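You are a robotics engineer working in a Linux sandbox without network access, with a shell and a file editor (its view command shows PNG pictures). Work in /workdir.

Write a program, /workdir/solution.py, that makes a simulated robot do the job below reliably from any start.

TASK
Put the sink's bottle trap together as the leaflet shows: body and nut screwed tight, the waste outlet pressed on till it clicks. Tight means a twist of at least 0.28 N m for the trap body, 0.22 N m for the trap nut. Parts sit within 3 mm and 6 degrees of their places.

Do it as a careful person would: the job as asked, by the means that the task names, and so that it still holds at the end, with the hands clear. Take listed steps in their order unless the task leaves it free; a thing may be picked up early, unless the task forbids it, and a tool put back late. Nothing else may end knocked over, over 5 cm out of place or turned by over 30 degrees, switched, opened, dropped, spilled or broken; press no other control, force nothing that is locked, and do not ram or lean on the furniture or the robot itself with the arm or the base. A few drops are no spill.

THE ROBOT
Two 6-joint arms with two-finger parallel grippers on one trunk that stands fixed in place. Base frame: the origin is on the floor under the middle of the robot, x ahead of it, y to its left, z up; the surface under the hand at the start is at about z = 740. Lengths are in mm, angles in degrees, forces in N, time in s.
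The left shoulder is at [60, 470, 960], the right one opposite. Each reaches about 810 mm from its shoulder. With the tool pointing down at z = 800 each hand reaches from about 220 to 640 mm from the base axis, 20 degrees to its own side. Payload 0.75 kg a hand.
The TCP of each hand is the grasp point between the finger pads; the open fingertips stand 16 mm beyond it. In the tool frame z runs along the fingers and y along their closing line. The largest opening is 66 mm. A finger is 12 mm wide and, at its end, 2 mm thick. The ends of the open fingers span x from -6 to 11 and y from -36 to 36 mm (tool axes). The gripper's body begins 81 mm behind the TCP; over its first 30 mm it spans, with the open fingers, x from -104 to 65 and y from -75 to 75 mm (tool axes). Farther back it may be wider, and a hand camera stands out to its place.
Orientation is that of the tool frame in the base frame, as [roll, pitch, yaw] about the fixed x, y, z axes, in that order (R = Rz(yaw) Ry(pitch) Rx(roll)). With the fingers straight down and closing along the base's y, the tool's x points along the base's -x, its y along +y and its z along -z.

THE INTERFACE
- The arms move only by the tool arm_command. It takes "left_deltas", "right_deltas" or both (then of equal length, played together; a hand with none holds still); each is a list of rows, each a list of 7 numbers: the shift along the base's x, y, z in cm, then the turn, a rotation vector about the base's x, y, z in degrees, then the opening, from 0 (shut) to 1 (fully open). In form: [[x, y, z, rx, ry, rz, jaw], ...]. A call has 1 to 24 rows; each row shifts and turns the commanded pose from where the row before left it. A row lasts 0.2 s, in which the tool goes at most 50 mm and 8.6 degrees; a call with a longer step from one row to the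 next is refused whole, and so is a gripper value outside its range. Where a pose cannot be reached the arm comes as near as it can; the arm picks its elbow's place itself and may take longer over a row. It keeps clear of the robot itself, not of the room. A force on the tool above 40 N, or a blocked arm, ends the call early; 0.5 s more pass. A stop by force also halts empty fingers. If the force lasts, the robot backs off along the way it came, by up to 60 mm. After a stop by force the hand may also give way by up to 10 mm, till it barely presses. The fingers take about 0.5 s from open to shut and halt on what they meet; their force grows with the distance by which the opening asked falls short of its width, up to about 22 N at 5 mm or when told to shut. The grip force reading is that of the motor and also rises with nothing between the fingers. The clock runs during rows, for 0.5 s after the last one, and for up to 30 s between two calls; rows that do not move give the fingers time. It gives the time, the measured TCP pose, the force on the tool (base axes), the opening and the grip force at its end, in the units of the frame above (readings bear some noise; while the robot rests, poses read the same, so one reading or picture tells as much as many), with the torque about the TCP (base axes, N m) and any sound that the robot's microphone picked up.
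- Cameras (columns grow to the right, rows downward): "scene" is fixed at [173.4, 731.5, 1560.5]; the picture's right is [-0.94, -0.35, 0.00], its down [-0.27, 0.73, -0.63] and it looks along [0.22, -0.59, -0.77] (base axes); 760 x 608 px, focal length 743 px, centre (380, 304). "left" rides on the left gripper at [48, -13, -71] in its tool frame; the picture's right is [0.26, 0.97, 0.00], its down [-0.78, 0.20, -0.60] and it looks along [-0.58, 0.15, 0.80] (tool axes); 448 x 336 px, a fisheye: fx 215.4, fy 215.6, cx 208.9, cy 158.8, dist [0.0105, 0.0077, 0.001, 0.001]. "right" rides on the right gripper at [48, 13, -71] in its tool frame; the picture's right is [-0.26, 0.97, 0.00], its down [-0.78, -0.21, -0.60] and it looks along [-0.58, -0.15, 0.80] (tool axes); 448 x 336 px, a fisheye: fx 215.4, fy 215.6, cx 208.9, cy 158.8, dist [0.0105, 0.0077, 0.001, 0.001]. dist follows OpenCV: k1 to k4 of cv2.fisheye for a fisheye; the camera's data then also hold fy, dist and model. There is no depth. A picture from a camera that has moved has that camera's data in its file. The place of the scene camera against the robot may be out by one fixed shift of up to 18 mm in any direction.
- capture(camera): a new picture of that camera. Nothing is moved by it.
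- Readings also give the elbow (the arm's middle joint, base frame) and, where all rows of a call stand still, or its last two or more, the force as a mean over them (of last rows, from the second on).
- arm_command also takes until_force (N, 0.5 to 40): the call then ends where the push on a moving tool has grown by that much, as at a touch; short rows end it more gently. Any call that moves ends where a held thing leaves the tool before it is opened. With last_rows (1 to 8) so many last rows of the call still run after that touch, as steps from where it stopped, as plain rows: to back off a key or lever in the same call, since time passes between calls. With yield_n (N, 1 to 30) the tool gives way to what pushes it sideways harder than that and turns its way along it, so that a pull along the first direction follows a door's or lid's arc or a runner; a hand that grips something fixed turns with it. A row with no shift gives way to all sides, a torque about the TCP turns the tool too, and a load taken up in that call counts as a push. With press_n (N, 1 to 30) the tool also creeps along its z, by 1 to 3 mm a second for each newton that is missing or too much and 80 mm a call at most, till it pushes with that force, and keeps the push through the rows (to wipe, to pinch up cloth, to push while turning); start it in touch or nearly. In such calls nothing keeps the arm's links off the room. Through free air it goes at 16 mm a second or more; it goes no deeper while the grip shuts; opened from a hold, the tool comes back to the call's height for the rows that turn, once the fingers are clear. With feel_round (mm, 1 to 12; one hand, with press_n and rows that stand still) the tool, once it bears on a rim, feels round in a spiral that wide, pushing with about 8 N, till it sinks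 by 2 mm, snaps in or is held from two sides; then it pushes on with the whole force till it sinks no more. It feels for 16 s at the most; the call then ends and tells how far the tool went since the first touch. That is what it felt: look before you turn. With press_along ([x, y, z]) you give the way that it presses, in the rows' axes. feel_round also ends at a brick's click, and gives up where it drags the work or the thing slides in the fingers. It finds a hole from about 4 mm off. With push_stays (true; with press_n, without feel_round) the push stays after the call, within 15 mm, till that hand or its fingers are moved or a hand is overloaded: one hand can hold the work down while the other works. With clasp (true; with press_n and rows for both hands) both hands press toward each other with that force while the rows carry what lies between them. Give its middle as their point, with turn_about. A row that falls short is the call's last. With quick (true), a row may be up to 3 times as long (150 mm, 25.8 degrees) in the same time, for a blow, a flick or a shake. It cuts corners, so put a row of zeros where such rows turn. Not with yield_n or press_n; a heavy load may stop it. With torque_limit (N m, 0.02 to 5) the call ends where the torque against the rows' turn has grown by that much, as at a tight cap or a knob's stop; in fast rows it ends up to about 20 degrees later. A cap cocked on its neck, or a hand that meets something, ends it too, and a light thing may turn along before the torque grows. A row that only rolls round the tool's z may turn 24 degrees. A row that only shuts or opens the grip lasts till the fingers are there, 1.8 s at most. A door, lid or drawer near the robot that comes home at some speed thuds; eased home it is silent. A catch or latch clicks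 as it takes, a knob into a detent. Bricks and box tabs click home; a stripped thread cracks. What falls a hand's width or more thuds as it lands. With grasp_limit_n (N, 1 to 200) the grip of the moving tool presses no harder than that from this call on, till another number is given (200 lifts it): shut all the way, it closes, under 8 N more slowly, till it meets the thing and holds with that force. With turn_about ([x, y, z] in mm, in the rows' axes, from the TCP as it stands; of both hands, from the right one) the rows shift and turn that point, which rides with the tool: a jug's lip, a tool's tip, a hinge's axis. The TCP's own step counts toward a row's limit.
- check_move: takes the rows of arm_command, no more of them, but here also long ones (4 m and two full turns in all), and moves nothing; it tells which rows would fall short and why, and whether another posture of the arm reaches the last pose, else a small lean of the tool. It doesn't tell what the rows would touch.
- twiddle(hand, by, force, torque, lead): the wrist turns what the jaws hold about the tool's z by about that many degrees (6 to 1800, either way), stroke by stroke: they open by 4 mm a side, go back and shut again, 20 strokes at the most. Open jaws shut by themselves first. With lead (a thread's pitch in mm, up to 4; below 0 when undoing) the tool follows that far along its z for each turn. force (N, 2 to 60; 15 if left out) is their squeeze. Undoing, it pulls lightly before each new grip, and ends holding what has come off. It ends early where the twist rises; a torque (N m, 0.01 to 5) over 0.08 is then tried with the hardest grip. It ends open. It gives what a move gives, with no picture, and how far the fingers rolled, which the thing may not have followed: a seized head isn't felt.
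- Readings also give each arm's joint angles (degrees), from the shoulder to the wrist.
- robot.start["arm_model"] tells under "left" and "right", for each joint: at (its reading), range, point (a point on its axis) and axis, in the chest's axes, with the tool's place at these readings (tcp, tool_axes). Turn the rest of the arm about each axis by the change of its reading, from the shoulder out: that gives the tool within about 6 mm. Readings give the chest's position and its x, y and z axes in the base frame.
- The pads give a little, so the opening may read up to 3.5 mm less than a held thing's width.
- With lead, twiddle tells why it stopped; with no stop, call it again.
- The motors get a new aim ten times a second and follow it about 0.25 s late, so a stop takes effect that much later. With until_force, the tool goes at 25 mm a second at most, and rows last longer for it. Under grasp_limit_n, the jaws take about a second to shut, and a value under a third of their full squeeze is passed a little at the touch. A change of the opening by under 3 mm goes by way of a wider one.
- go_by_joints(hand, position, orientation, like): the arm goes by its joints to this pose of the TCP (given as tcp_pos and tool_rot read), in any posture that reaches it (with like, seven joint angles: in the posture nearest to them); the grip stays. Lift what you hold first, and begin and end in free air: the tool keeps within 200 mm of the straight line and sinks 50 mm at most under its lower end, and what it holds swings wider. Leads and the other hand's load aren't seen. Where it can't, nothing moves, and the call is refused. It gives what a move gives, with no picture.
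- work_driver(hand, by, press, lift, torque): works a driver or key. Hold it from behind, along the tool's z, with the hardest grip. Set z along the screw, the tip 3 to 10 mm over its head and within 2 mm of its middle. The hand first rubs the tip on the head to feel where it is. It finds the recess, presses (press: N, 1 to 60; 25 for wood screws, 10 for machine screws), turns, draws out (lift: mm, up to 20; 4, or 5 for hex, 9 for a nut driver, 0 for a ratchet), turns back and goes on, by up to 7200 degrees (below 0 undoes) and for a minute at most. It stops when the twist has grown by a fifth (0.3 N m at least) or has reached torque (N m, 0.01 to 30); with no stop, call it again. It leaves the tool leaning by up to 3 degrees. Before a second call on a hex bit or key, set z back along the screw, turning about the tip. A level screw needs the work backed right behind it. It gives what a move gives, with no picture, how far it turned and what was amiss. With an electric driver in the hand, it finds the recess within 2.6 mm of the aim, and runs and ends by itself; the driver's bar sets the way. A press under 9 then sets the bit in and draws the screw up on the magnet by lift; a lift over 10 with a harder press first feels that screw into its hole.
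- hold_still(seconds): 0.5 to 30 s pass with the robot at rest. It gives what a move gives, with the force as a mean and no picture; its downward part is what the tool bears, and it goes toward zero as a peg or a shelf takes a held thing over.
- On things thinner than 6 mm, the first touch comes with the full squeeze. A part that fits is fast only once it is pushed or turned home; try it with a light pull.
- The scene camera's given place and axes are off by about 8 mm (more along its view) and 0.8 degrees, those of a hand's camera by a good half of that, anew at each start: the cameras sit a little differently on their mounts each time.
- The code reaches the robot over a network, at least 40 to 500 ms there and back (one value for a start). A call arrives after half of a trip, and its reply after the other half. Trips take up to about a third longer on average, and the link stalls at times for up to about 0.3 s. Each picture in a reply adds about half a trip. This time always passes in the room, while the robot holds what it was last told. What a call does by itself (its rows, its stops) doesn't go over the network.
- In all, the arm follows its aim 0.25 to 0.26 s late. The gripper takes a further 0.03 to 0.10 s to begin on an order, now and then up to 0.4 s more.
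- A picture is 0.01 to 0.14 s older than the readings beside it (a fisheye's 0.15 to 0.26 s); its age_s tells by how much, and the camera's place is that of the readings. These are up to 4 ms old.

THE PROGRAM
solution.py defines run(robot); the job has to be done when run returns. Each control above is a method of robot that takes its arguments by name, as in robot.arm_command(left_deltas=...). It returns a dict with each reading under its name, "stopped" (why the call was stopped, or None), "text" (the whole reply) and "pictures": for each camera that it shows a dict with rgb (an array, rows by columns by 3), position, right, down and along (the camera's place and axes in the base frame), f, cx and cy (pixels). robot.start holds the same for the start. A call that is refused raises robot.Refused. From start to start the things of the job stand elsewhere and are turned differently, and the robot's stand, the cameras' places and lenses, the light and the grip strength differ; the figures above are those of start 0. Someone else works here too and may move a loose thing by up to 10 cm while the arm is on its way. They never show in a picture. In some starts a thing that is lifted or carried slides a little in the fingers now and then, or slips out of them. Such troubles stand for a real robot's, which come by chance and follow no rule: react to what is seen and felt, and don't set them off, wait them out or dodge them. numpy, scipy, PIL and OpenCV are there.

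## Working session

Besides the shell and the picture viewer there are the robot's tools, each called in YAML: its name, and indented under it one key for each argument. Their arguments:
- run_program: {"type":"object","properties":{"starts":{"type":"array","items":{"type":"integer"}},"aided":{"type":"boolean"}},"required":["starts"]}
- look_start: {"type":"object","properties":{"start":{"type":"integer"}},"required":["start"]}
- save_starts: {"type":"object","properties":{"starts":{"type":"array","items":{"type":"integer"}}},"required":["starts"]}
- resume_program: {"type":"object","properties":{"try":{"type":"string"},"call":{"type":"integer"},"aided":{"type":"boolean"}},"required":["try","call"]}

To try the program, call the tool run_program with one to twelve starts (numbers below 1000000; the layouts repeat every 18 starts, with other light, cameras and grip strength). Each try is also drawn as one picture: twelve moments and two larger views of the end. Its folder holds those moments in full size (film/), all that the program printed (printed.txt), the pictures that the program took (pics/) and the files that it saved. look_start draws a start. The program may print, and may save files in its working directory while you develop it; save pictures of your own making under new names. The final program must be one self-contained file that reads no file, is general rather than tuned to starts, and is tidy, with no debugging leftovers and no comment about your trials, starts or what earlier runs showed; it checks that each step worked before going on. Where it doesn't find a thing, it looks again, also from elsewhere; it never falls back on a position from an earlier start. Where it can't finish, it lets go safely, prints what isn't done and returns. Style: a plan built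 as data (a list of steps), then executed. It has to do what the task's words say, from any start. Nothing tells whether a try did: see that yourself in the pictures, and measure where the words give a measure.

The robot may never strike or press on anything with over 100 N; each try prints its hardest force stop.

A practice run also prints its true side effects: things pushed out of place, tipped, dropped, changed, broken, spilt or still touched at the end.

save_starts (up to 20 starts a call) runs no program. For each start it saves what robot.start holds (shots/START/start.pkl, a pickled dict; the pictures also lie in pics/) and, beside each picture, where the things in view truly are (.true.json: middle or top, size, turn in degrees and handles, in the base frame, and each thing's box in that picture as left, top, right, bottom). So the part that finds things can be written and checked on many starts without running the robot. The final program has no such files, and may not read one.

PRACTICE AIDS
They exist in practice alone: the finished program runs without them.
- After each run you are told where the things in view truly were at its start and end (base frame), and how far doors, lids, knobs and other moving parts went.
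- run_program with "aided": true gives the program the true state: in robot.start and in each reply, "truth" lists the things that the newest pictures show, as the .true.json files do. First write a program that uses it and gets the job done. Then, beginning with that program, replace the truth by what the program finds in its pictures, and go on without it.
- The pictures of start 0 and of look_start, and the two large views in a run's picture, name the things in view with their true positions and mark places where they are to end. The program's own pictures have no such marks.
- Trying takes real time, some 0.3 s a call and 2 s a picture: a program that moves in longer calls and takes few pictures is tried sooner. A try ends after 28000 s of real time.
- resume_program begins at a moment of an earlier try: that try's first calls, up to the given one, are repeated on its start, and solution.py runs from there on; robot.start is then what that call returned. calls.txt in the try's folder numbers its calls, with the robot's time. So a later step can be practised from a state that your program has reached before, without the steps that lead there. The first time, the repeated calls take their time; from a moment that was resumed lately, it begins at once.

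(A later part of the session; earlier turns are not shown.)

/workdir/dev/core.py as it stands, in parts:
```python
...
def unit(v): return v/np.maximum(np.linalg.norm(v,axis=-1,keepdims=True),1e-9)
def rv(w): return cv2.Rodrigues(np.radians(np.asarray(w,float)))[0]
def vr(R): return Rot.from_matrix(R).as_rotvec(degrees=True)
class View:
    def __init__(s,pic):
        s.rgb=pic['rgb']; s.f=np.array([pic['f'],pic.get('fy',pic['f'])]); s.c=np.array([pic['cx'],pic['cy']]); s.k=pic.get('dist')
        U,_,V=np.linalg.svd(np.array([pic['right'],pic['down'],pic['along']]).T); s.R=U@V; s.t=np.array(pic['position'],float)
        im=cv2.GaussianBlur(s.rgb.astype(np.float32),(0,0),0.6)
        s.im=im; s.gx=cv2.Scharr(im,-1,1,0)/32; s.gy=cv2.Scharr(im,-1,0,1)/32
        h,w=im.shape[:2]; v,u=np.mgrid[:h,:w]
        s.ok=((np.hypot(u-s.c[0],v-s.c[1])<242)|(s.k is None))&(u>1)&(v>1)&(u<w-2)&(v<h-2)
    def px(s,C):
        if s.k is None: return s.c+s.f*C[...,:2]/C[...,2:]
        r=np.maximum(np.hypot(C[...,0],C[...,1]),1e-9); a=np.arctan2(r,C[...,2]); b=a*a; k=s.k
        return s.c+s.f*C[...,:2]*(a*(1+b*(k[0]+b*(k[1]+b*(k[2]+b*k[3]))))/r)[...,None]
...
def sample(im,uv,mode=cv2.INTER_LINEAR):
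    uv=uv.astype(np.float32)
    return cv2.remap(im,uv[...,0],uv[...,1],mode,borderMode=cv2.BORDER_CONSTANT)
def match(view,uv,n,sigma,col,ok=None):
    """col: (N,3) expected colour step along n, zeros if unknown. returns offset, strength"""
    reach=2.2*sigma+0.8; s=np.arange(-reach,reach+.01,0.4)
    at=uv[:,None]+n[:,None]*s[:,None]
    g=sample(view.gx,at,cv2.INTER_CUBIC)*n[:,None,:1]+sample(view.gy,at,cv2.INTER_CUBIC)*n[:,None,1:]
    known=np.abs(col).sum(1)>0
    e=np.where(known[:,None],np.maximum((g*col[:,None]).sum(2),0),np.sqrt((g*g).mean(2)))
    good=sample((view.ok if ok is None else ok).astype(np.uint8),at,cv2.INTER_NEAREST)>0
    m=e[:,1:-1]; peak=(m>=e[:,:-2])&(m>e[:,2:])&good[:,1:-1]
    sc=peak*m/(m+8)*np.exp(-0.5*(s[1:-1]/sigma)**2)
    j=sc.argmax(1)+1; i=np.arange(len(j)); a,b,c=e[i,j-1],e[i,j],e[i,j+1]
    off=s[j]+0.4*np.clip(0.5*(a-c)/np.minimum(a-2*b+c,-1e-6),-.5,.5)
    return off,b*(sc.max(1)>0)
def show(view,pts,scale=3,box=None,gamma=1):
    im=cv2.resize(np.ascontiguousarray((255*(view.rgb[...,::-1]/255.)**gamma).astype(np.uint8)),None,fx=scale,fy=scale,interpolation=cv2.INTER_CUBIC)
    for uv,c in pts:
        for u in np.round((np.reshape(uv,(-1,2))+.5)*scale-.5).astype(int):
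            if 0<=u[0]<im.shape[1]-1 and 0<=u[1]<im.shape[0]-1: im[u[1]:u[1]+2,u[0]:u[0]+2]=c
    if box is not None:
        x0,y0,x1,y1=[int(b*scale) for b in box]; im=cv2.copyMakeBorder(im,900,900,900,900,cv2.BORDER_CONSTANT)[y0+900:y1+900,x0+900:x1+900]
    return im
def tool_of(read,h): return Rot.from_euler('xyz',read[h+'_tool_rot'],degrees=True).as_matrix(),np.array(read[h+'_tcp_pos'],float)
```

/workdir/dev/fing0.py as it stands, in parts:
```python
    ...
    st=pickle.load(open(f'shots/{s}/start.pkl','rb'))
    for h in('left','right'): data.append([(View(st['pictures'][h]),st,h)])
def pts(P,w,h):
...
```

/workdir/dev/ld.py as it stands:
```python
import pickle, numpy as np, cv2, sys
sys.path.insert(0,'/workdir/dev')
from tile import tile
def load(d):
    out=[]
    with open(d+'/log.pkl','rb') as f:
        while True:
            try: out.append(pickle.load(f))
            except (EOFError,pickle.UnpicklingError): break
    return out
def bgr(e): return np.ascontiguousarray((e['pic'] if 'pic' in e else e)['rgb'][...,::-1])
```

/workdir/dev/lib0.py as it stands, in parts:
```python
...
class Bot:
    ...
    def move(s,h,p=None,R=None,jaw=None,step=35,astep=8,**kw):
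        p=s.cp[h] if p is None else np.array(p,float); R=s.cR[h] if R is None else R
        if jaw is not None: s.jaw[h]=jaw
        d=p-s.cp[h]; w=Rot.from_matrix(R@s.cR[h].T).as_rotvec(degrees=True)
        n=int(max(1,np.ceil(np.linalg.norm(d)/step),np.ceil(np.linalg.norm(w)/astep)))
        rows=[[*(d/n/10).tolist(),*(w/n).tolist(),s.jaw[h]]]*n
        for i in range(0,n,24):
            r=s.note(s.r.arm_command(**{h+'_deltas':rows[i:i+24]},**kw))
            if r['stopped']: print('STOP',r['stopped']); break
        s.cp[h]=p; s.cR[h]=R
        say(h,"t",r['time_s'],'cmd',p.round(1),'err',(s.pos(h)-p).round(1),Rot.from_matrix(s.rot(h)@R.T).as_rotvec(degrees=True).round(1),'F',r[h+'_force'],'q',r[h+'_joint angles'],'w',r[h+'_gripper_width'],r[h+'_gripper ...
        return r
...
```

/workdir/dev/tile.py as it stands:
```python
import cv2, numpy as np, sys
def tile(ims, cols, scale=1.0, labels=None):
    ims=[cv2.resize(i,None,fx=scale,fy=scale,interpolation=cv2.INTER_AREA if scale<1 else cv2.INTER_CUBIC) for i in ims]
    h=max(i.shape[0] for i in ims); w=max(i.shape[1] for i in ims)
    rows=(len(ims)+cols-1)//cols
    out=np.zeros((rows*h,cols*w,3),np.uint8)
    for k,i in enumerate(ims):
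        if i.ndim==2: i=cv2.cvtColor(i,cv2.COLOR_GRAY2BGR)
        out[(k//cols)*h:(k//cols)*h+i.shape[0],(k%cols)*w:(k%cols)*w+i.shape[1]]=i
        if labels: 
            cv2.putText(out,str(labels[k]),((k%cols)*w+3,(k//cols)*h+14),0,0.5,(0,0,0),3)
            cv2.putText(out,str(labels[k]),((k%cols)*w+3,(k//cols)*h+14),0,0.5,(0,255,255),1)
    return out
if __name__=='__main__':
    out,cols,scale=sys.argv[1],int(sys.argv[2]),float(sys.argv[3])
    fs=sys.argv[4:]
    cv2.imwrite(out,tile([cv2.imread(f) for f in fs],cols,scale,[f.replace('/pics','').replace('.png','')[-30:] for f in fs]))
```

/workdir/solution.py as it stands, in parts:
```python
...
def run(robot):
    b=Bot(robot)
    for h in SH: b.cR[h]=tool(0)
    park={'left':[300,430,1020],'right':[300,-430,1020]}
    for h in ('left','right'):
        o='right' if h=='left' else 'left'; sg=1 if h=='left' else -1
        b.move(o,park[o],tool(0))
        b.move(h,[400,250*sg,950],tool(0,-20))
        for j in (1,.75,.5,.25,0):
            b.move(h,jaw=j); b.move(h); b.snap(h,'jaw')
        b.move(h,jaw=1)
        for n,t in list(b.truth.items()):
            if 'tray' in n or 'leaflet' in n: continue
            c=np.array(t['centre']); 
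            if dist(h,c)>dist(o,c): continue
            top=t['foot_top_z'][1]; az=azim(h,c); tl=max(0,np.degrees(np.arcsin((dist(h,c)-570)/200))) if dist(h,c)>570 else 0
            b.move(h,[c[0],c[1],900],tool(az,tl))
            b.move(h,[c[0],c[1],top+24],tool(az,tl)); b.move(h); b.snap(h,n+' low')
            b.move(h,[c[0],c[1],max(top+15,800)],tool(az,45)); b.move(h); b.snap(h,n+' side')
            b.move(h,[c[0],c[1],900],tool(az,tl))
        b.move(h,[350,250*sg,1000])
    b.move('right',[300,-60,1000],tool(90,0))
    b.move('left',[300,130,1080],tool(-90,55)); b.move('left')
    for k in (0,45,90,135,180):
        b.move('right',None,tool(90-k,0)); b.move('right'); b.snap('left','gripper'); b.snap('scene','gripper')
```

View /workdir/view/a.png

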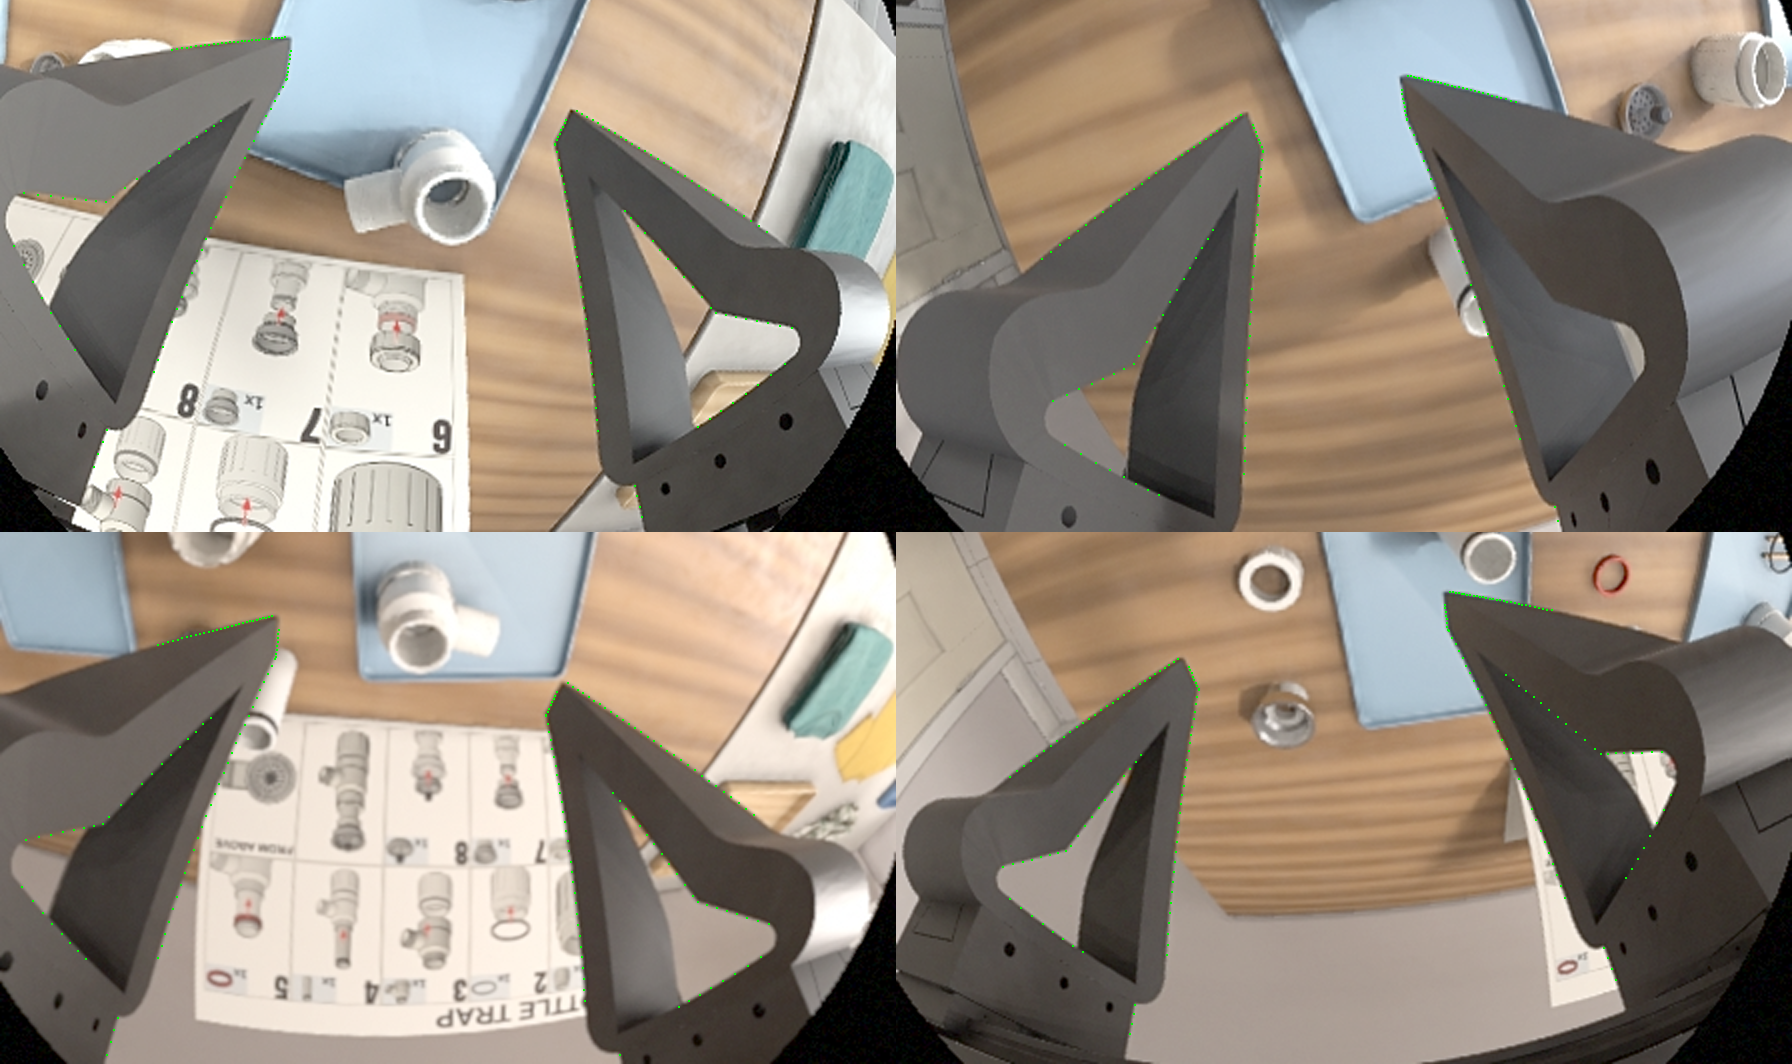

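```bash
cd /workdir && python3 - <<'E'
import re
s=open('dev/core.py').read()
s=s.replace("im=cv2.GaussianBlur(s.rgb.astype(np.float32),(0,0),0.6)","im=cv2.GaussianBlur(s.rgb.astype(np.float32),(0,0),0.6); im=np.dstack([im,im.min(2)])")
s=s.replace("np.sqrt((g*g).mean(2))","np.sqrt((g*g)[...,:3].mean(2))")
s+='''
FINGER=np.array([[-1.24,0.03,15.19,-23.43,6.12,-46.85,-1,0,0,30],[-1.1,-0.03,15.5,5.73,0.04,15.89,0,-1,.3,8],[8.5,1.95,16.38,18.18,22.18,-31.3,1,0,0,30],
 [5.87,2.79,-16.94,9.98,6.45,-42.21,-1,0,0,12],[10.42,6.47,-43.59,19.18,7.41,-52.94,0,0,-1,8],[-0.92,7.21,-56.17,15.72,7.78,-56,0,0,1,8],[-18.25,7.62,-59.65,-18.25,7.62,-65.49,-1,0,0,4]])
HULLS=[np.array([[-1.2,0,15.6],[7.5,0,16],[8.5,2,16.4],[-1.2,2,15.6],[-26,7,-56],[-26,25,-56],[21,25,-44],[19,6.5,-44]]),
 np.array([[19,6.5,-42],[19,25,-42],[26.5,7,-49],[26.5,25,-49],[27,7.5,-57],[27,25,-57],[19,7.5,-62],[19,25,-62]]),
 np.array([[x,y,z] for x in(-18.3,21) for y in(7.6,25) for z in(-50,-80)])]
def finger_edges(w,h):
    X=[];T=[];Q=[]
    for sg in(1,-1):
        near=(sg==-1)==(h=='left'); M=np.array([1,sg,1])
        for i,f in enumerate(FINGER):
            if near and i in(3,4,5) and w<60: continue
            a,b,n=f[:3],f[3:6],int(f[9]); u=np.linspace(0,.6 if (near and i==2) else 1,n)[:,None]
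            X.append((a+u*(b-a)+[0,w/2,0])*M); T.append(np.tile(unit(b-a)*M,(n,1))); Q.append(np.tile(f[6:9]*M,(n,1)))
    return np.vstack(X),np.vstack(T),np.vstack(Q)
def solve(res,x,x0,sd,scale,it=2,noise=.5):
    for _ in range(it):
        r,w=res(x); J=np.stack([(res(x+e*.01)[0]-r)/.01 for e in np.eye(len(x))],1)
        W=w/(1+(r/scale)**2)/noise**2; H=J.T@(J*W[:,None])+np.diag(1/sd**2)
        x=x-np.linalg.solve(H,J.T@(r*W)+(x-x0)/sd**2)
    return x,H
def mount(v,rd,h):
    R,t=tool_of(rd,h); Rm,tm=R.T@v.R,R.T@(v.t-t); X,T,Q=finger_edges(rd[h+'_gripper_width'],h)
    pj=lambda x,X: v.px((X-tm-x[3:])@(rv(x[:3])@Rm))
    x=np.zeros(6); uv=pj(x,X); t=unit(pj(x,X+.1*T)-uv); n=np.c_[-t[:,1],t[:,0]]; sg=np.sign((n*(pj(x,X+.1*Q)-uv)).sum(1))[:,None]; n*=sg
    lum=np.log(cv2.GaussianBlur(v.im[...,:3].mean(2),(0,0),1.5)+20)
    G=np.stack(np.meshgrid(np.arange(-14,14.1,1.),np.arange(-14,14.1,1.),np.arange(-12,12.1,2)),-1).reshape(-1,3)
    U=v.px((X[None,::2]-tm-G[:,None])@Rm); x[3:]=G[np.clip(sample(lum,U+3*n[::2])-sample(lum,U-3*n[::2]),-.3,.7).sum(1).argmax()]
    for sig in(3,2,1.5,1):
        uv=pj(x,X); t=unit(pj(x,X+.1*T)-uv); n=np.c_[-t[:,1],t[:,0]]*sg
        off,st=match(v,uv,n,sig,np.tile([1/3,1/3,1/3,0],(len(X),1))); q=uv+n*off[:,None]
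        x,H=solve(lambda x:(((pj(x,X)-q)*n).sum(1),(st/(st+8))**2),x,0,np.array([.4]*3+[5]*3),.3*sig)
    return rv(x[:3])@Rm,tm+x[3:]
def mask_fingers(v,m,w,grow=2):
    M=np.zeros(v.ok.shape,np.uint8); u=np.linspace(0,1,8)[:,None,None,None]
    for sg in(1,-1):
        for Hh in HULLS:
            X=(Hh+[0,w/2,0])*[1,sg,1]; X=(X[:,None]*u+X[None]*(1-u)).reshape(-1,3)
            cv2.fillConvexPoly(M,cv2.convexHull(np.round(v.px((X-m[1])@m[0])).astype(np.int32)),1)
    v.ok&=cv2.dilate(M,np.ones((2*grow+1,)*2,np.uint8))==0
def hand_view(pic,rd,h,m):
    v=View(pic); R,t=tool_of(rd,h); v.R,v.t=R@m[0],R@m[1]+t; mask_fingers(v,m,rd[h+'_gripper_width']); return v
BG,W,K,RED,MET=range(5)
STEP=np.zeros((5,5,4))
for a,b,c in [(BG,W,(0,0,0,1)),(K,W,(0,0,0,1)),(RED,W,(0,0,0,1)),(K,BG,(.33,.33,.33,0)),(RED,BG,(-.25,1,0,0)),(K,MET,(.33,.33,.33,0)),(K,RED,(1,0,0,0))]:
    STEP[a,b]=c; STEP[b,a]=-np.array(c)
class Solid:
    """rows: r, z, material of the segment that follows, ring weight; counter-clockwise"""
    def __init__(s,rows):
        s.rows=np.array(rows,float); s.a=s.rows[:,:2]; s.d=np.roll(s.a,-1,0)-s.a; s.mat=s.rows[:,2].astype(int)
        s.top=s.a[:,1].max(); s.r=s.a[:,0].max(); s.mid=(s.top+s.a[:,1].min())/2; s.ball=np.hypot(s.r,s.top-s.mid)
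    def cast(s,o,D):
        dz=np.where(np.abs(s.d[:,1])<1e-3,1e-3,s.d[:,1]); k=s.d[:,0]/dz; r0=s.a[:,0]+k*(o[2]-s.a[:,1]); r1=k*D[:,2:]
        A=(D[:,:2]**2).sum(1)[:,None]-r1**2; B=(D[:,:2]@o[:2])[:,None]-r0*r1; C=o[:2]@o[:2]-r0**2
        with np.errstate(invalid='ignore',divide='ignore'):
            q=np.sqrt(B*B-A*C); t=np.stack([(-B-q)/A,(-B+q)/A]); u=(o[2]+t*D[:,2:]-s.a[:,1])/dz
            t=np.where((u>=0)&(u<=1)&(t>0),t,np.inf).min(0)
        return t.min(1),t.argmin(1)
    def marks(s,o,gap):
        """edge samples: vertex index, share along segment, angle, is-ring, weight"""
        out=[]
        for i,(r,z,m,w) in enumerate(s.rows):
            if w>0:
                n=int(np.clip(6.28*r/gap,12,120)); out.append(np.c_[np.full(n,i),np.zeros(n),np.arange(n)*6.2832/n,np.ones(n),np.full(n,w)])
            dr,dz=s.d[i]
            if dz>2:
                c=(r+dr/dz*(o[2]-z))/max(np.hypot(o[0],o[1]),1e-6)
                if abs(c)<1:
                    n=int(max(1,dz/gap*np.hypot(o[0],o[1])/np.linalg.norm(o-[0,0,z])))
                    for sg in(1,-1): out.append(np.c_[np.full(n,i),(np.arange(n)+.5)/n,np.full(n,np.arctan2(o[1],o[0])+sg*np.arccos(c)),np.zeros(n),np.ones(n)])
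        return np.vstack(out)
    def points(s,M):
        i=M[:,0].astype(int); rz=s.a[i]+M[:,1:2]*s.d[i]; c,sn=np.cos(M[:,2]),np.sin(M[:,2])
        T=np.where(M[:,3:4]>0,np.c_[-sn,c,0*c],unit(np.c_[s.d[i,0]*c,s.d[i,0]*sn,s.d[i,1]]))
        return np.c_[rz[:,0]*c,rz[:,0]*sn,rz[:,1]],T
def cast(placed,D):
    depth=np.full(len(D),np.inf); mat=np.zeros(len(D),int)
    for so,R,t in placed:
        c=t+R[:,2]*so.mid; i=np.nonzero((c@c-(D@c)**2<so.ball**2+1))[0]
        if len(i)==0: continue
        d,j=so.cast(-t@R,D[i]@R); k=d<depth[i]; depth[i[k]]=d[k]; mat[i[k]]=so.mat[j[k]]
    return depth,mat
def edges(v,item,placed,px=2.5):
    so,R,t=item; M=so.marks(-t@R,px*np.linalg.norm(t+R[:,2]*so.mid)/v.f[0]); P,T=so.points(M)
    C=P@R.T+t; side=unit(np.cross(C,T@R.T)); dist=np.linalg.norm(C,axis=1); uv=v.px(C)
    k=(sample(v.ok.astype(np.uint8),uv[None],cv2.INTER_NEAREST)[0]>0)
    M,P,T,C,side,dist,uv=[a[k] for a in(M,P,T,C,side,dist,uv)]
    d,m=cast(placed,unit(np.vstack([C-.03*side,C+.03*side,C-side*dist[:,None]*.005,C+side*dist[:,None]*.005]))); d=d.reshape(4,-1); m=m.reshape(4,-1)
    k=(d[:2].max(0)>dist-.7)&(m[0]==m[2])&(m[1]==m[3])&(m[0]+m[1]>0)
    tt=unit(v.px(C+.1*T@R.T)-uv); n=np.c_[-tt[:,1],tt[:,0]]; n*=np.sign((n*(v.px(C+.1*side)-uv)).sum(1))[:,None]
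    w=np.where(m[0]!=m[1],1,M[:,4]*.5)
    return dict(M=M[k],P=P[k],uv=uv[k],n=n[k],col=STEP[m[0],m[1]][k],w=w[k],m=m[:2,k].T)
'''
open('dev/core.py','w').write(s)
E
cat > dev/shapes.py <<'E'
from core import *
e=.01
ROWS={'cup':[(0,0,W,0),(28.5,0,W,e),(28.5,52,W,.5),(24.5,52,W,.5),(24.5,66,W,1),(22.5,66,W,1),(22.5,52,W,0),(20.5,52,W,1),(20.5,4,W,0),(0,4,W,0)],
'seal':[(25.2,0,K,e),(29,0,K,e),(29,3.5,K,e),(25.2,3.5,K,e)],
'body':[(25,0,W,e),(29,0,W,e),(29,18,W,.5),(27,18,W,e),(27,62,W,.3),(19.5,68,W,.3),(19.5,84,W,1),(16.5,84,W,1),(16.5,20,W,0),(25,20,W,0)],
'spout':[(14,20,W,0),(17,20,W,0),(17,58,W,1),(14,58,W,1)],
'pipe':[(13.3,0,W,0),(15.5,0,W,e),(15.5,90,K,1),(15.5,96,W,1),(15.5,100,W,1),(13.3,100,W,1)],
'washer':[(16.3,0,RED,e),(19.5,0,RED,e),(19.5,8.5,RED,.5),(16.3,8.5,RED,.5)],
'nut':[(20,0,W,e),(24,0,W,e),(24,24,W,.5),(16.5,24,W,2),(16.5,21,W,e),(20,21,W,0)],
'outlet':[(16,0,MET,e),(19.5,0,MET,e),(19.5,22,MET,e),(26,22,MET,e),(26,40,MET,e),(29.5,40,MET,e),(29.5,42,MET,1),(23.5,42,MET,1),(23.5,26,MET,.3),(14,26,MET,.5)],
'sieve':[(0,0,MET,0),(22,0,MET,e),(22,12,MET,1),(20,12,MET,1),(20,3,MET,0),(2.5,3,MET,0),(2.5,25,K,0),(6.5,25,K,1),(6.5,37,K,1),(0,37,K,0)]}
NAME={'trap cup':'cup','black trap seal':'seal','trap body':'body','inlet pipe':'pipe','red washer':'washer','trap nut':'nut','waste outlet':'outlet','waste sieve':'sieve'}
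E
cat > dev/t1.py <<'E'
import sys; sys.path.insert(0,'/workdir/dev')
from ld import *; from shapes import *
np.set_printoptions(suppress=True,linewidth=170,precision=2)
SO={k:Solid(r) for k,r in ROWS.items()}
def world(truth,spz=41):
    out=[]
    for n,t in truth.items():
        if n not in NAME: continue
        k=NAME[n]; p=np.array([*t['centre'][:2],t['foot_top_z'][0]]); R=rv([0,0,t['yaw']])
        if k=='body': p=p-R[:,0]*14.5; out.append(('spout',R@rv([0,90,0]),p+[0,0,spz]))
        out.append((k,R,p))
    return out
def cam(v,x,Wd): 
    R=rv(x[:3])@v.R; t=v.t+x[3:]; return [(SO[k],R.T@Q,(p-t)@R) for k,Q,p in Wd]
def fitcam(v,Wd,x=None,span=7):
    x=np.zeros(6) if x is None else x.copy()
    pl=cam(v,x,Wd); E=[edges(v,it,pl) for it in pl]
    C=np.vstack([e['P']@it[1].T+it[2] for e,it in zip(E,pl)]); n=np.vstack([e['n'] for e in E]); col=np.vstack([e['col'] for e in E]); k=np.abs(col).sum(1)>0
    C,n,col=C[k][::2],n[k][::2],col[k][::2]; im=cv2.GaussianBlur(v.im,(0,0),1.5); rng=np.random.default_rng(0); best=np.zeros(6)
    for sd in(span/2,span/5,.6,.3):
        G=best+rng.normal(size=(1200,6))*sd*[1,1,.6,2,2,2]; G[0]=best
        U=v.px(np.einsum('gnj,gjk->gnk',C[None]-G[:,None,3:],Rot.from_rotvec(G[:,:3],degrees=True).as_matrix()))
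        sc=(np.clip(((sample(im,U+1.5*n)-sample(im,U-1.5*n))*col).sum(2),-5,25)*sample(v.ok.astype(np.float32),U)).sum(1); best=G[sc.argmax()]
    R=rv(x[:3])@v.R; x=np.r_[vr(R@rv(best[:3])@v.R.T),x[3:]+R@best[3:]]
    for sig in(3,2,1.5,1,1):
        pl=cam(v,x,Wd); E=[edges(v,it,pl) for it in pl]
        X=np.vstack([e['P']@w[1].T+w[2] for e,w in zip(E,Wd)]); uv,n,col,w=[np.concatenate([e[k] for e in E]) for k in('uv','n','col','w')]
        off,st=match(v,uv,n,sig,col); q=uv+n*off[:,None]; w=w*(st/(st+8))**2
        x,H=solve(lambda x:(((v.px((X-v.t-x[3:])@(rv(x[:3])@v.R))-q)*n).sum(1),w),x,0,np.array([5]*3+[15]*3),.5*sig)
    return x,np.average(np.abs(off)<.7,weights=w),uv
if __name__=='__main__':
    res={}
    for d in sys.argv[1:]:
        L=load('runs/'+d); st=pickle.load(open(f"shots/{d.split('start')[1]}/start.pkl",'rb'))
        m={h:mount(View(st['pictures'][h]),st,h) for h in('left','right')}; ims=[]; out=[]
        for e in L:
            h=e['cam']
            if h=='scene' or e['tag'] in('jaw','gripper'): continue
            v=hand_view(e['pic'],e['read'],h,m[h]); x,q,uv=fitcam(v,world(e['truth']))
            R,t=tool_of(e['read'],h); dt=v.t+x[3:]+rv(x[:3])@(t-v.t)-t; qq=np.array(e['read'][h+'_joint angles']); A=rv([0,0,qq[0]*(1 if h=='left' else -1)])
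            print(d[-2:],h[0],e['tag'][-11:].ljust(11),'%.2f'%q,'rot',(A@x[:3]).round(1),'tcp',(A@dt).round(1),qq[[1,3,4,5,6]].round(0))
            out.append((e,m[h],x,q)); ims.append(show(v,[(uv,(0,255,0)),(np.argwhere(cv2.Canny(v.ok.astype(np.uint8)*255,50,100))[::4,::-1],(255,0,255))],2))
        pickle.dump(out,open(f'dev/fit_{d}.pkl','wb'))
    cv2.imwrite('view/a.png',tile([ims[i] for i in(1,5,11,-1)],2))
E
export OMP_NUM_THREADS=1 OPENBLAS_NUM_THREADS=1; time python3 dev/t1.py 004_start14
```

```text
14 l survey      0.83 rot [-3.8 -1.   0.5] tcp [-0.8 -3.   0.9] [  2.  92.   8. 105.  24.]
14 l survey      0.72 rot [-3.8 -0.7 -0.7] tcp [0.1 2.3 3.9] [ 42.  29.  18. 120.  58.]
14 l survey      0.77 rot [-4.  -0.6 -0.7] tcp [0.5 3.4 1.4] [ 43.  28.  13. 126.  37.]
14 l survey      0.79 rot [-3.7 -0.5  0.3] tcp [-0.8  0.1  0.7] [23. 71.  0. 87. 43.]
14 l ap cup high 0.68 rot [-3.2 -0.6  0.9] tcp [-1.5 -1.6  0.7] [24. 82.  1. 75.  0.]
14 l rap cup low 0.61 rot [-1.5 -0.1  1.6] tcp [-0.7 -1.4 -0.2] [30. 89.  1. 60. -0.]
14 l p seal high 0.81 rot [-3.  -0.9  1.6] tcp [-1.3 -3.8 -0.1] [-12. 128.   1.  64.  -1.]
14 l ap seal low 0.71 rot [-2.5 -0.8  2.6] tcp [-0.9  1.6 -0.6] [  8. 139.   2.  32.  -2.]
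14 l t pipe high 0.86 rot [-3.6 -0.6  0.4] tcp [-0.3  0.4  0. ] [34. 66.  1. 81.  0.]
14 l et pipe low 0.85 rot [-3.4 -0.7  0.8] tcp [-0.4  0.8  0.4] [37. 71.  1. 72. -0.]
14 l washer high 0.66 rot [-3.2 -0.6  1.4] tcp [-1.5 -2.2  0.4] [ 11. 102.   1.  68.  -1.]
14 l  washer low 0.60 rot [-1.9 -0.6  2.5] tcp [-2.2  0.5  0.6] [ 26. 111.   1.  43.  -1.]
14 l p body high 0.73 rot [-2.9 -0.6  1.6] tcp [-0.9 -2.7  1.2] [  7. 107.   1.  67.  -0.]
14 l ap body low 0.67 rot [-2.5 -0.5  2.2] tcp [-1.6 -1.3  1. ] [ 12. 114.   1.  54.  -1.]
14 r survey      0.66 rot [ 1.5 -1.8 -2.8] tcp [ -6.2   0.2 -11.4] [  1.  93.   8. 105.  23.]
14 r survey      0.63 rot [ 1.5 -0.6 -2.2] tcp [-4.8 -2.2  0.2] [ 43.  27.  18. 121.  58.]
14 r survey      0.39 rot [-0.7  0.8  2.9] tcp [11.3 -3.  -3.4] [ 44.  27.  13. 126.  37.]
14 r survey      0.41 rot [-0.9  3.3 -5.7] tcp [ 5.2  2.9 11.3] [23. 71.  0. 87. 43.]
14 r  sieve high 0.35 rot [ 4.1 -0.6  5.8] tcp [ 3.3 19.3  8.6] [23. 82.  1. 75. -0.]
14 r e sieve low 0.44 rot [-0.7  3.6 -0.6] tcp [-7.1 -7.6 24.5] [32. 91.  1. 56. -1.]
14 r ap nut high 0.63 rot [3.4 8.1 2.4] tcp [23.5 -1.7  2.4] [51. 36.  1. 77. -0.]
14 r rap nut low 0.84 rot [ 2.5 -0.1  3.7] tcp [1.5 0.3 1.2] [56. 52.  1. 56. -1.]
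14 r outlet high 0.54 rot [ 1.5 -0.7 -3.5] tcp [-0.4  2.3 -0.2] [  7. 107.   1.  66.  -0.]
14 r  outlet low 0.41 rot [-3.6 -1.3  0.2] tcp [ -3.1 -13.6   6.7] [ 18. 116.   1.  46.  -1.]
real	0m4.038s
user	0m3.832s
sys	0m0.169s
```

View /workdir/view/a.png

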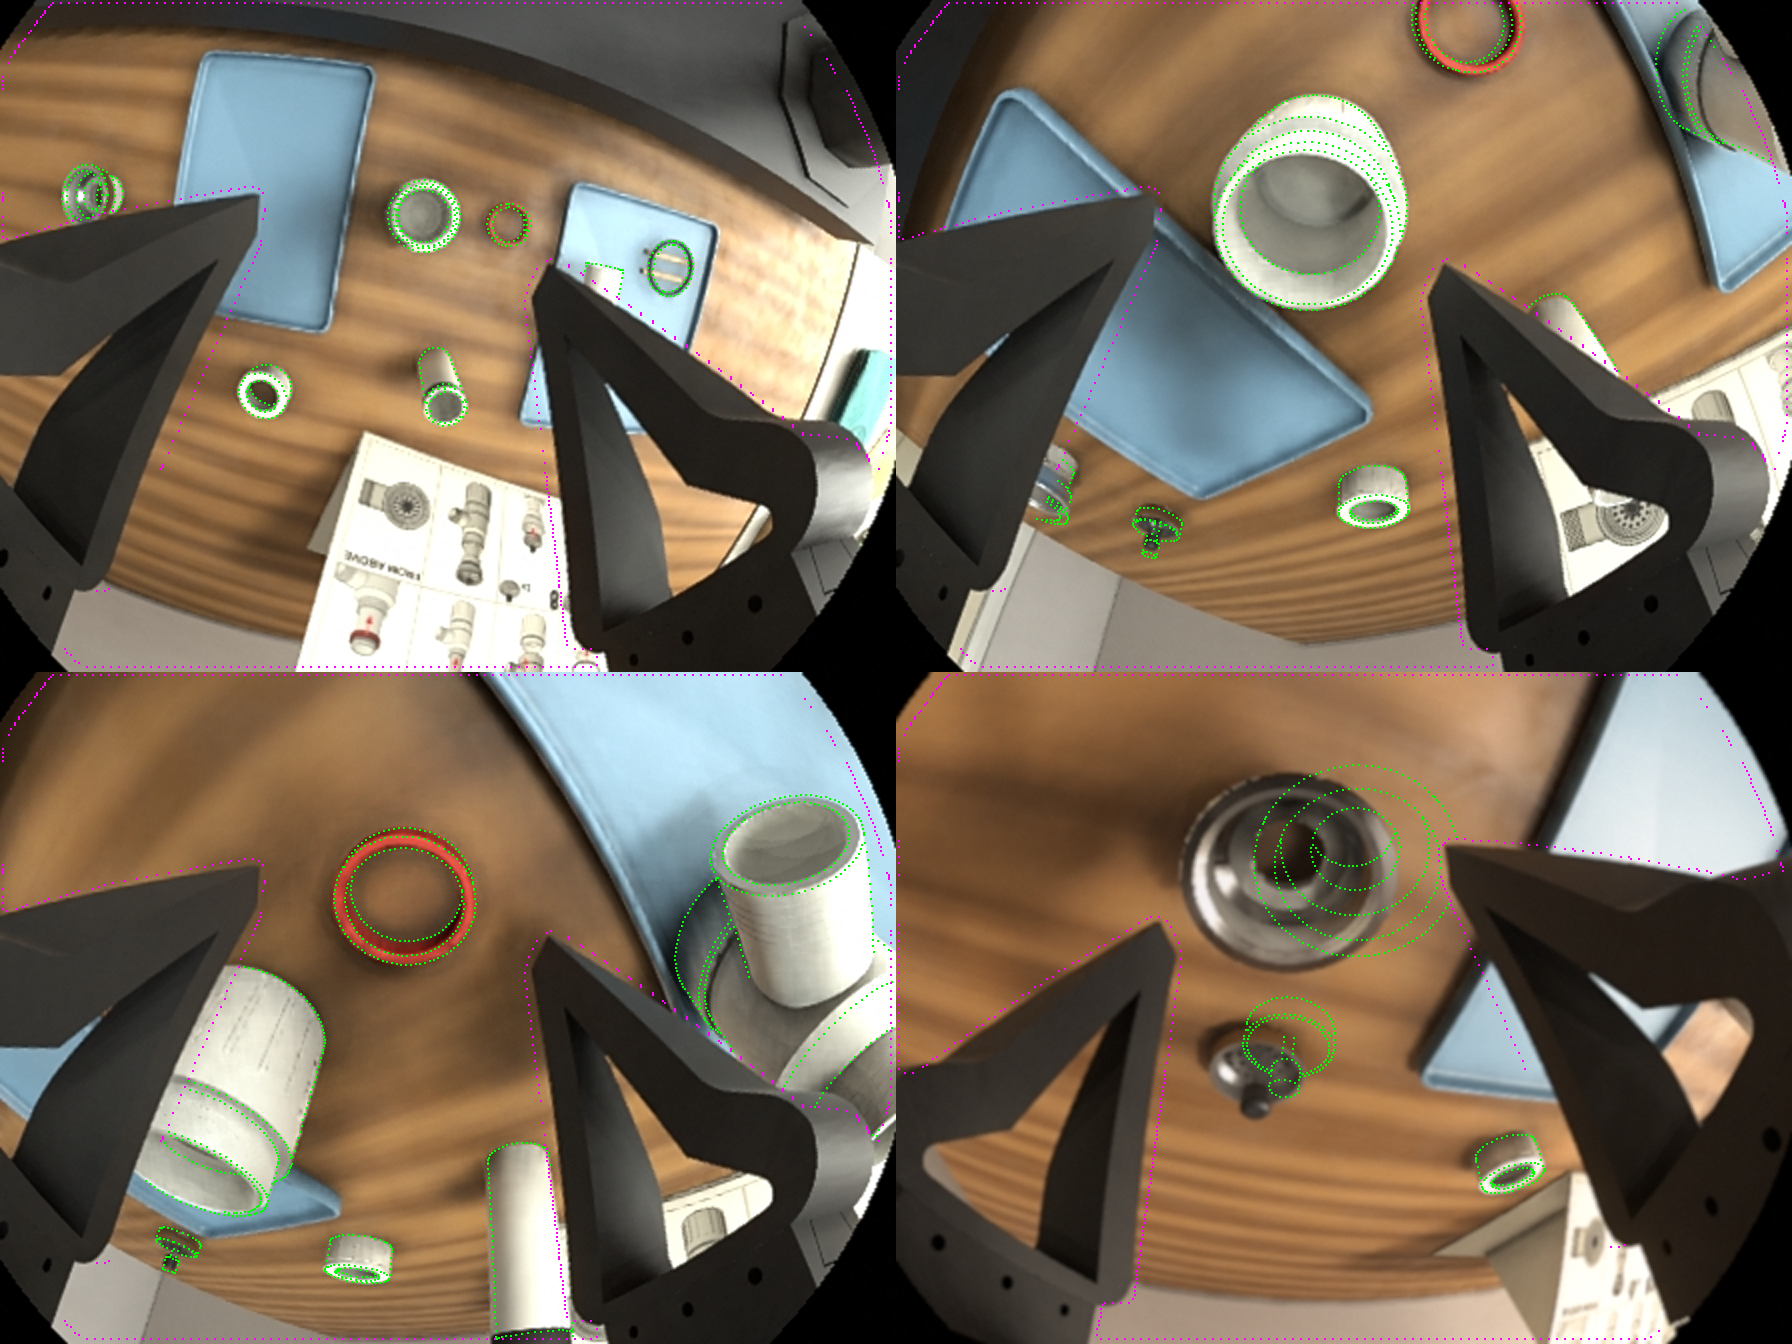

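```bash
cd /workdir && export OMP_NUM_THREADS=1 OPENBLAS_NUM_THREADS=1 && python3 - <<'E'
s=open('dev/t1.py').read()
s=s.replace("def fitcam(v,Wd,x=None,span=7):","def fitcam(v,Wd,piv,x=None,span=6):")
s=s.replace("; k=np.abs(col).sum(1)>0\n","; k=np.abs(col).sum(1)>-1\n")
s=s.replace("G=best+rng.normal(size=(1200,6))*sd*[1,1,.6,2,2,2]; G[0]=best","G=rng.normal(size=(1500,6))*sd*[1,1,1,1,1,1]; G[:,3:]+=piv-Rot.from_rotvec(G[:,:3],degrees=True).apply(piv); G+=best; G[0]=best")
s=s.replace("sc=(np.clip(((sample(im,U+1.5*n)-sample(im,U-1.5*n))*col).sum(2),-5,25)","df=sample(im,U+1.5*n)-sample(im,U-1.5*n); sc=(np.clip(np.where(np.abs(col).sum(1)>0,(df*col).sum(2),np.abs(df).mean(2)*.7),-5,25)")
s=s.replace("fitcam(v,world(e['truth']))","fitcam(v,world(e['truth']),-m[h][1]@m[h][0])").replace("(span/2,span/5,.6,.3)","(span/2,span/3,span/5,.6,.3)")
open('dev/t1.py','w').write(s)
E
python3 dev/t1.py 004_start0 004_start4 004_start9 > /tmp/a.txt & python3 dev/t1.py 004_start14 005_start2 005_start7 > /tmp/b.txt; wait
cat > dev/t2.py <<'E'
import sys; sys.path.insert(0,'/workdir/dev')
from ld import *; from shapes import *
from scipy.optimize import least_squares
np.set_printoptions(suppress=True,linewidth=170,precision=2)
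J=[0,1,3,4,5,6]
def fk(am,q):
    R=np.eye(3); t=np.zeros(3); fr=[]
    for j in J:
        a=unit(np.array(am['axis'][j])); p=np.array(am['point'][j]); fr.append((R@a,R@p+t+[0,0,960])); Q=rv(a*(q[j]-am['at'][j])); t=t+R@(p-Q@p); R=R@Q
    return R@np.array(am['tool_axes']).T,R@am['tcp']+t+[0,0,960],fr
for d in '004_start0 004_start4 004_start9 004_start14 005_start2 005_start7'.split():
    st=pickle.load(open(f"shots/{d.split('start')[1]}/start.pkl",'rb')); F=pickle.load(open(f'dev/fit_{d}.pkl','rb'))
    for h in('left','right'):
        A=[];b=[];tags=[];fe=[]
        for e,m,x,qq in F:
            if e['cam']!=h or qq<.55: continue
            R,t=tool_of(e['read'],h); c=R@m[1]+t; dt=c+x[3:]+rv(x[:3])@(t-c)-t
            R2,t2,fr=fk(st['arm_model'][h],e['read'][h+'_joint angles']); fe.append(np.r_[vr(R2@R.T),t2-t])
            Jm=np.array([np.r_[a,np.cross(a,t-p)*np.pi/180] for a,p in fr]).T
            A.append(np.c_[Jm,np.r_[np.zeros((3,3)),np.eye(3)],np.r_[np.zeros((3,3)),R]]); b.append(np.r_[x[:3],dt]); tags.append(e['tag'])
        if len(A)<5: continue
        A=np.array(A); b=np.array(b); sc=np.array([.3]*3+[1]*3)
        for cols in (range(6),range(9),list(range(6))+[9,10,11]):
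            cols=list(cols)
            r=least_squares(lambda p:np.r_[((A[:,:,cols]@p-b)/sc).ravel(),p/10],np.zeros(len(cols)),loss='soft_l1'); rs=A[:,:,cols]@r.x-b
            print(d,h,len(A),r.x.round(1),'res',np.median(np.abs(rs),0).round(1))
        print('    raw',np.median(b,0).round(1),b.std(0).round(1),'fk',np.abs(fe).max(0).round(1))
E
python3 dev/t2.py
```

```text
004_start0 left 14 [ 2.  -0.1  0.4 -4.1 -1.6 -2. ] res [0.2 0.2 0.1 0.8 1.1 0.8]
004_start0 left 14 [ 1.7  0.4 -0.4 -4.2 -1.4 -2.3 -4.1 -0.6 -0.1] res [0.2 0.2 0.1 0.7 0.6 1.2]
004_start0 left 14 [ 1.9  0.1 -0.  -4.2 -1.5 -2.1  1.7 -0.8  0.2] res [0.2 0.2 0.1 0.6 1.  0.7]
    raw [ 2.2 -3.1 -5.   1.3 -5.1 -1.9] [0.9 0.7 1.4 2.  3.3 1.7] fk [0.1 0.2 0.1 0.6 0.5 0.7]
004_start0 right 6 [-0.8  0.7 -0.7  0.8  0.9 -0.9] res [0.5 0.5 0.1 2.1 0.8 0.8]
004_start0 right 6 [-0.1 -0.3  0.8  0.9  0.5 -0.2  7.7 -0.7 -0.6] res [0.5 0.4 0.1 1.3 0.8 0.5]
004_start0 right 6 [-0.8  1.8 -1.   0.9  0.4 -1.   4.8 -2.2 -7.1] res [0.6 0.3 0.1 1.9 1.  1.1]
    raw [-0.1  1.5  0.   2.8 -2.4 -2.1] [0.5 0.9 0.3 3.8 1.6 5. ] fk [0.1 0.1 0.1 0.4 0.6 0.4]
004_start4 left 15 [-0.5 -0.5  0.9  1.6 -1.4 -0.8] res [0.3 0.4 0.1 0.9 0.8 1.1]
004_start4 left 15 [-0.4 -0.1  0.   1.6 -1.2 -0.7 -2.4  2.9 -0.9] res [0.2 0.5 0.1 0.9 0.5 0.7]
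004_start4 left 15 [-0.4 -0.3  0.6  1.6 -1.4 -0.7  1.7  1.2 -0.1] res [0.2 0.4 0.1 1.1 0.5 0.7]
    raw [-1.9  0.1  0.1 -0.4 -0.5 -0.5] [0.5 0.7 0.5 2.2 1.9 1.6] fk [0.1 0.1 0.1 0.6 0.2 0.6]
004_start4 right 7 [-0.1  0.7 -1.5  0.3  1.   1.6] res [0.2 0.4 0.2 0.6 0.4 0.4]
004_start4 right 7 [-0.2  0.7 -1.5  0.3  1.1  1.5 -0.3  0.5 -0.5] res [0.2 0.4 0.2 0.5 0.5 0.4]
004_start4 right 7 [ 0.1  0.9 -1.7  0.3  1.   1.8  0.4 -2.1 -0.3] res [0.3 0.4 0.2 0.6 0.2 0.4]
    raw [-0.1  0.5 -1.5  0.8  0.8  0.8] [0.4 0.6 0.2 3.5 0.9 1.7] fk [0.1 0.1 0.1 0.4 0.4 0.5]
004_start9 left 13 [ 2.4  0.9 -1.  -6.2 -0.1  0.7] res [0.5 0.4 0.1 1.5 1.3 0.9]
004_start9 left 13 [ 1.7 -0.5  0.5 -6.3  0.1  0.1  3.2 -8.3 -3.8] res [0.4 0.5 0.1 1.2 0.7 0.6]
004_start9 left 13 [ 1.7 -0.5  0.1 -6.3  0.5  0.1 -6.6 -5.1  5.1] res [0.4 0.5 0.1 0.8 1.1 1. ]
    raw [ 4.6 -2.8 -3.8  4.2 -2.7 -2.8] [1.8 1.7 2.8 1.1 4.  5.2] fk [0.1 0.1 0.1 0.6 0.5 0.7]
004_start9 right 8 [ 0.3  1.6 -2.5 -1.6  2.5  4. ] res [0.2 0.4 0.2 1.7 1.4 0.8]
004_start9 right 8 [ 0.6  0.3 -1.1 -1.5  2.5  4.3  6.4  0.  -4.7] res [0.3 0.4 0.2 1.1 0.6 1. ]
004_start9 right 8 [ 0.6  1.1 -1.8 -1.5  2.3  4.2 -2.8 -2.6  0.9] res [0.2 0.4 0.2 1.3 0.8 0.7]
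    raw [-2.5  0.8 -3.2  1.7 -1.4 -2.9] [1.2 1.7 3.2 4.1 2.2 2. ] fk [0.1 0.1 0.1 0.3 0.6 0.6]
004_start14 left 14 [-1.4 -0.5  0.8  3.4 -0.8 -1.3] res [0.2 0.1 0.1 0.4 0.3 0.7]
004_start14 left 14 [-1.2 -0.2  0.5  3.4 -0.9 -1.2 -0.5  2.1  1.2] res [0.1 0.2 0.1 0.6 0.2 0.5]
004_start14 left 14 [-1.3 -0.5  0.9  3.4 -1.  -1.2  0.   0.8 -1.1] res [0.2 0.1 0.1 0.4 0.3 0.6]
    raw [-2.8  1.6  1.1 -1.   0.4  0.5] [0.5 0.7 1.  1.5 1.4 1. ] fk [0.1 0.1 0.1 0.4 0.6 0.3]
005_start2 left 7 [-0.5 -0.2  0.4  1.9 -1.1  0.8] res [0.2 0.3 0.1 0.2 0.6 0.6]
005_start2 left 7 [-0.6 -0.2 -0.1  1.9 -0.7  0.7 -2.7  1.5 -2. ] res [0.2 0.2 0.1 0.3 0.1 0.4]
005_start2 left 7 [-0.4 -0.5  0.5  1.9 -1.   0.9  0.6  1.1  1.9] res [0.1 0.2 0.1 0.4 0.9 0.5]
    raw [-1.5  0.4  2.4  0.1 -0.9  0.2] [0.3 0.7 0.4 2.5 2.9 1.5] fk [0.1 0.1 0.1 0.6 0.4 0.6]
005_start2 right 6 [-1.5  1.1 -2.   3.2  2.7  0.4] res [0.8 0.8 0.5 1.3 1.7 1.3]
005_start2 right 6 [-0.8  1.1 -0.6  3.3  1.7  1.   8.3 -1.1  6.6] res [0.8 0.9 0.5 0.4 1.  1. ]
005_start2 right 6 [ -0.4   1.1  -1.9   3.4   2.7   1.3  -0.9 -10.3  -0.6] res [0.8 1.  0.5 0.7 0.4 1.4]
    raw [ 1.   3.5 -3.   4.8 -4.9 -1.8] [2.  2.4 1.5 5.5 2.1 3.2] fk [0.1 0.1 0.1 0.4 0.6 0.4]
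005_start7 left 14 [ 0.9 -0.3  0.6 -1.  -1.8 -1.4] res [0.3 0.6 0.1 0.7 1.3 0.8]
005_start7 left 14 [ 0.3  0.1 -0.5 -1.  -1.3 -2.  -6.7 -1.1 -1.3] res [0.3 0.6 0.1 0.4 0.7 0.5]
005_start7 left 14 [ 0.6 -0.3  0.5 -1.  -1.8 -1.6  1.1 -2.2  0.7] res [0.3 0.6 0.1 0.8 0.8 0.7]
    raw [-0.2 -1.8 -2.8 -0.1 -5.8  0.5] [0.8 0.9 1.  2.1 2.8 2. ] fk [0.1 0.1 0.1 0.4 0.5 0.7]
```

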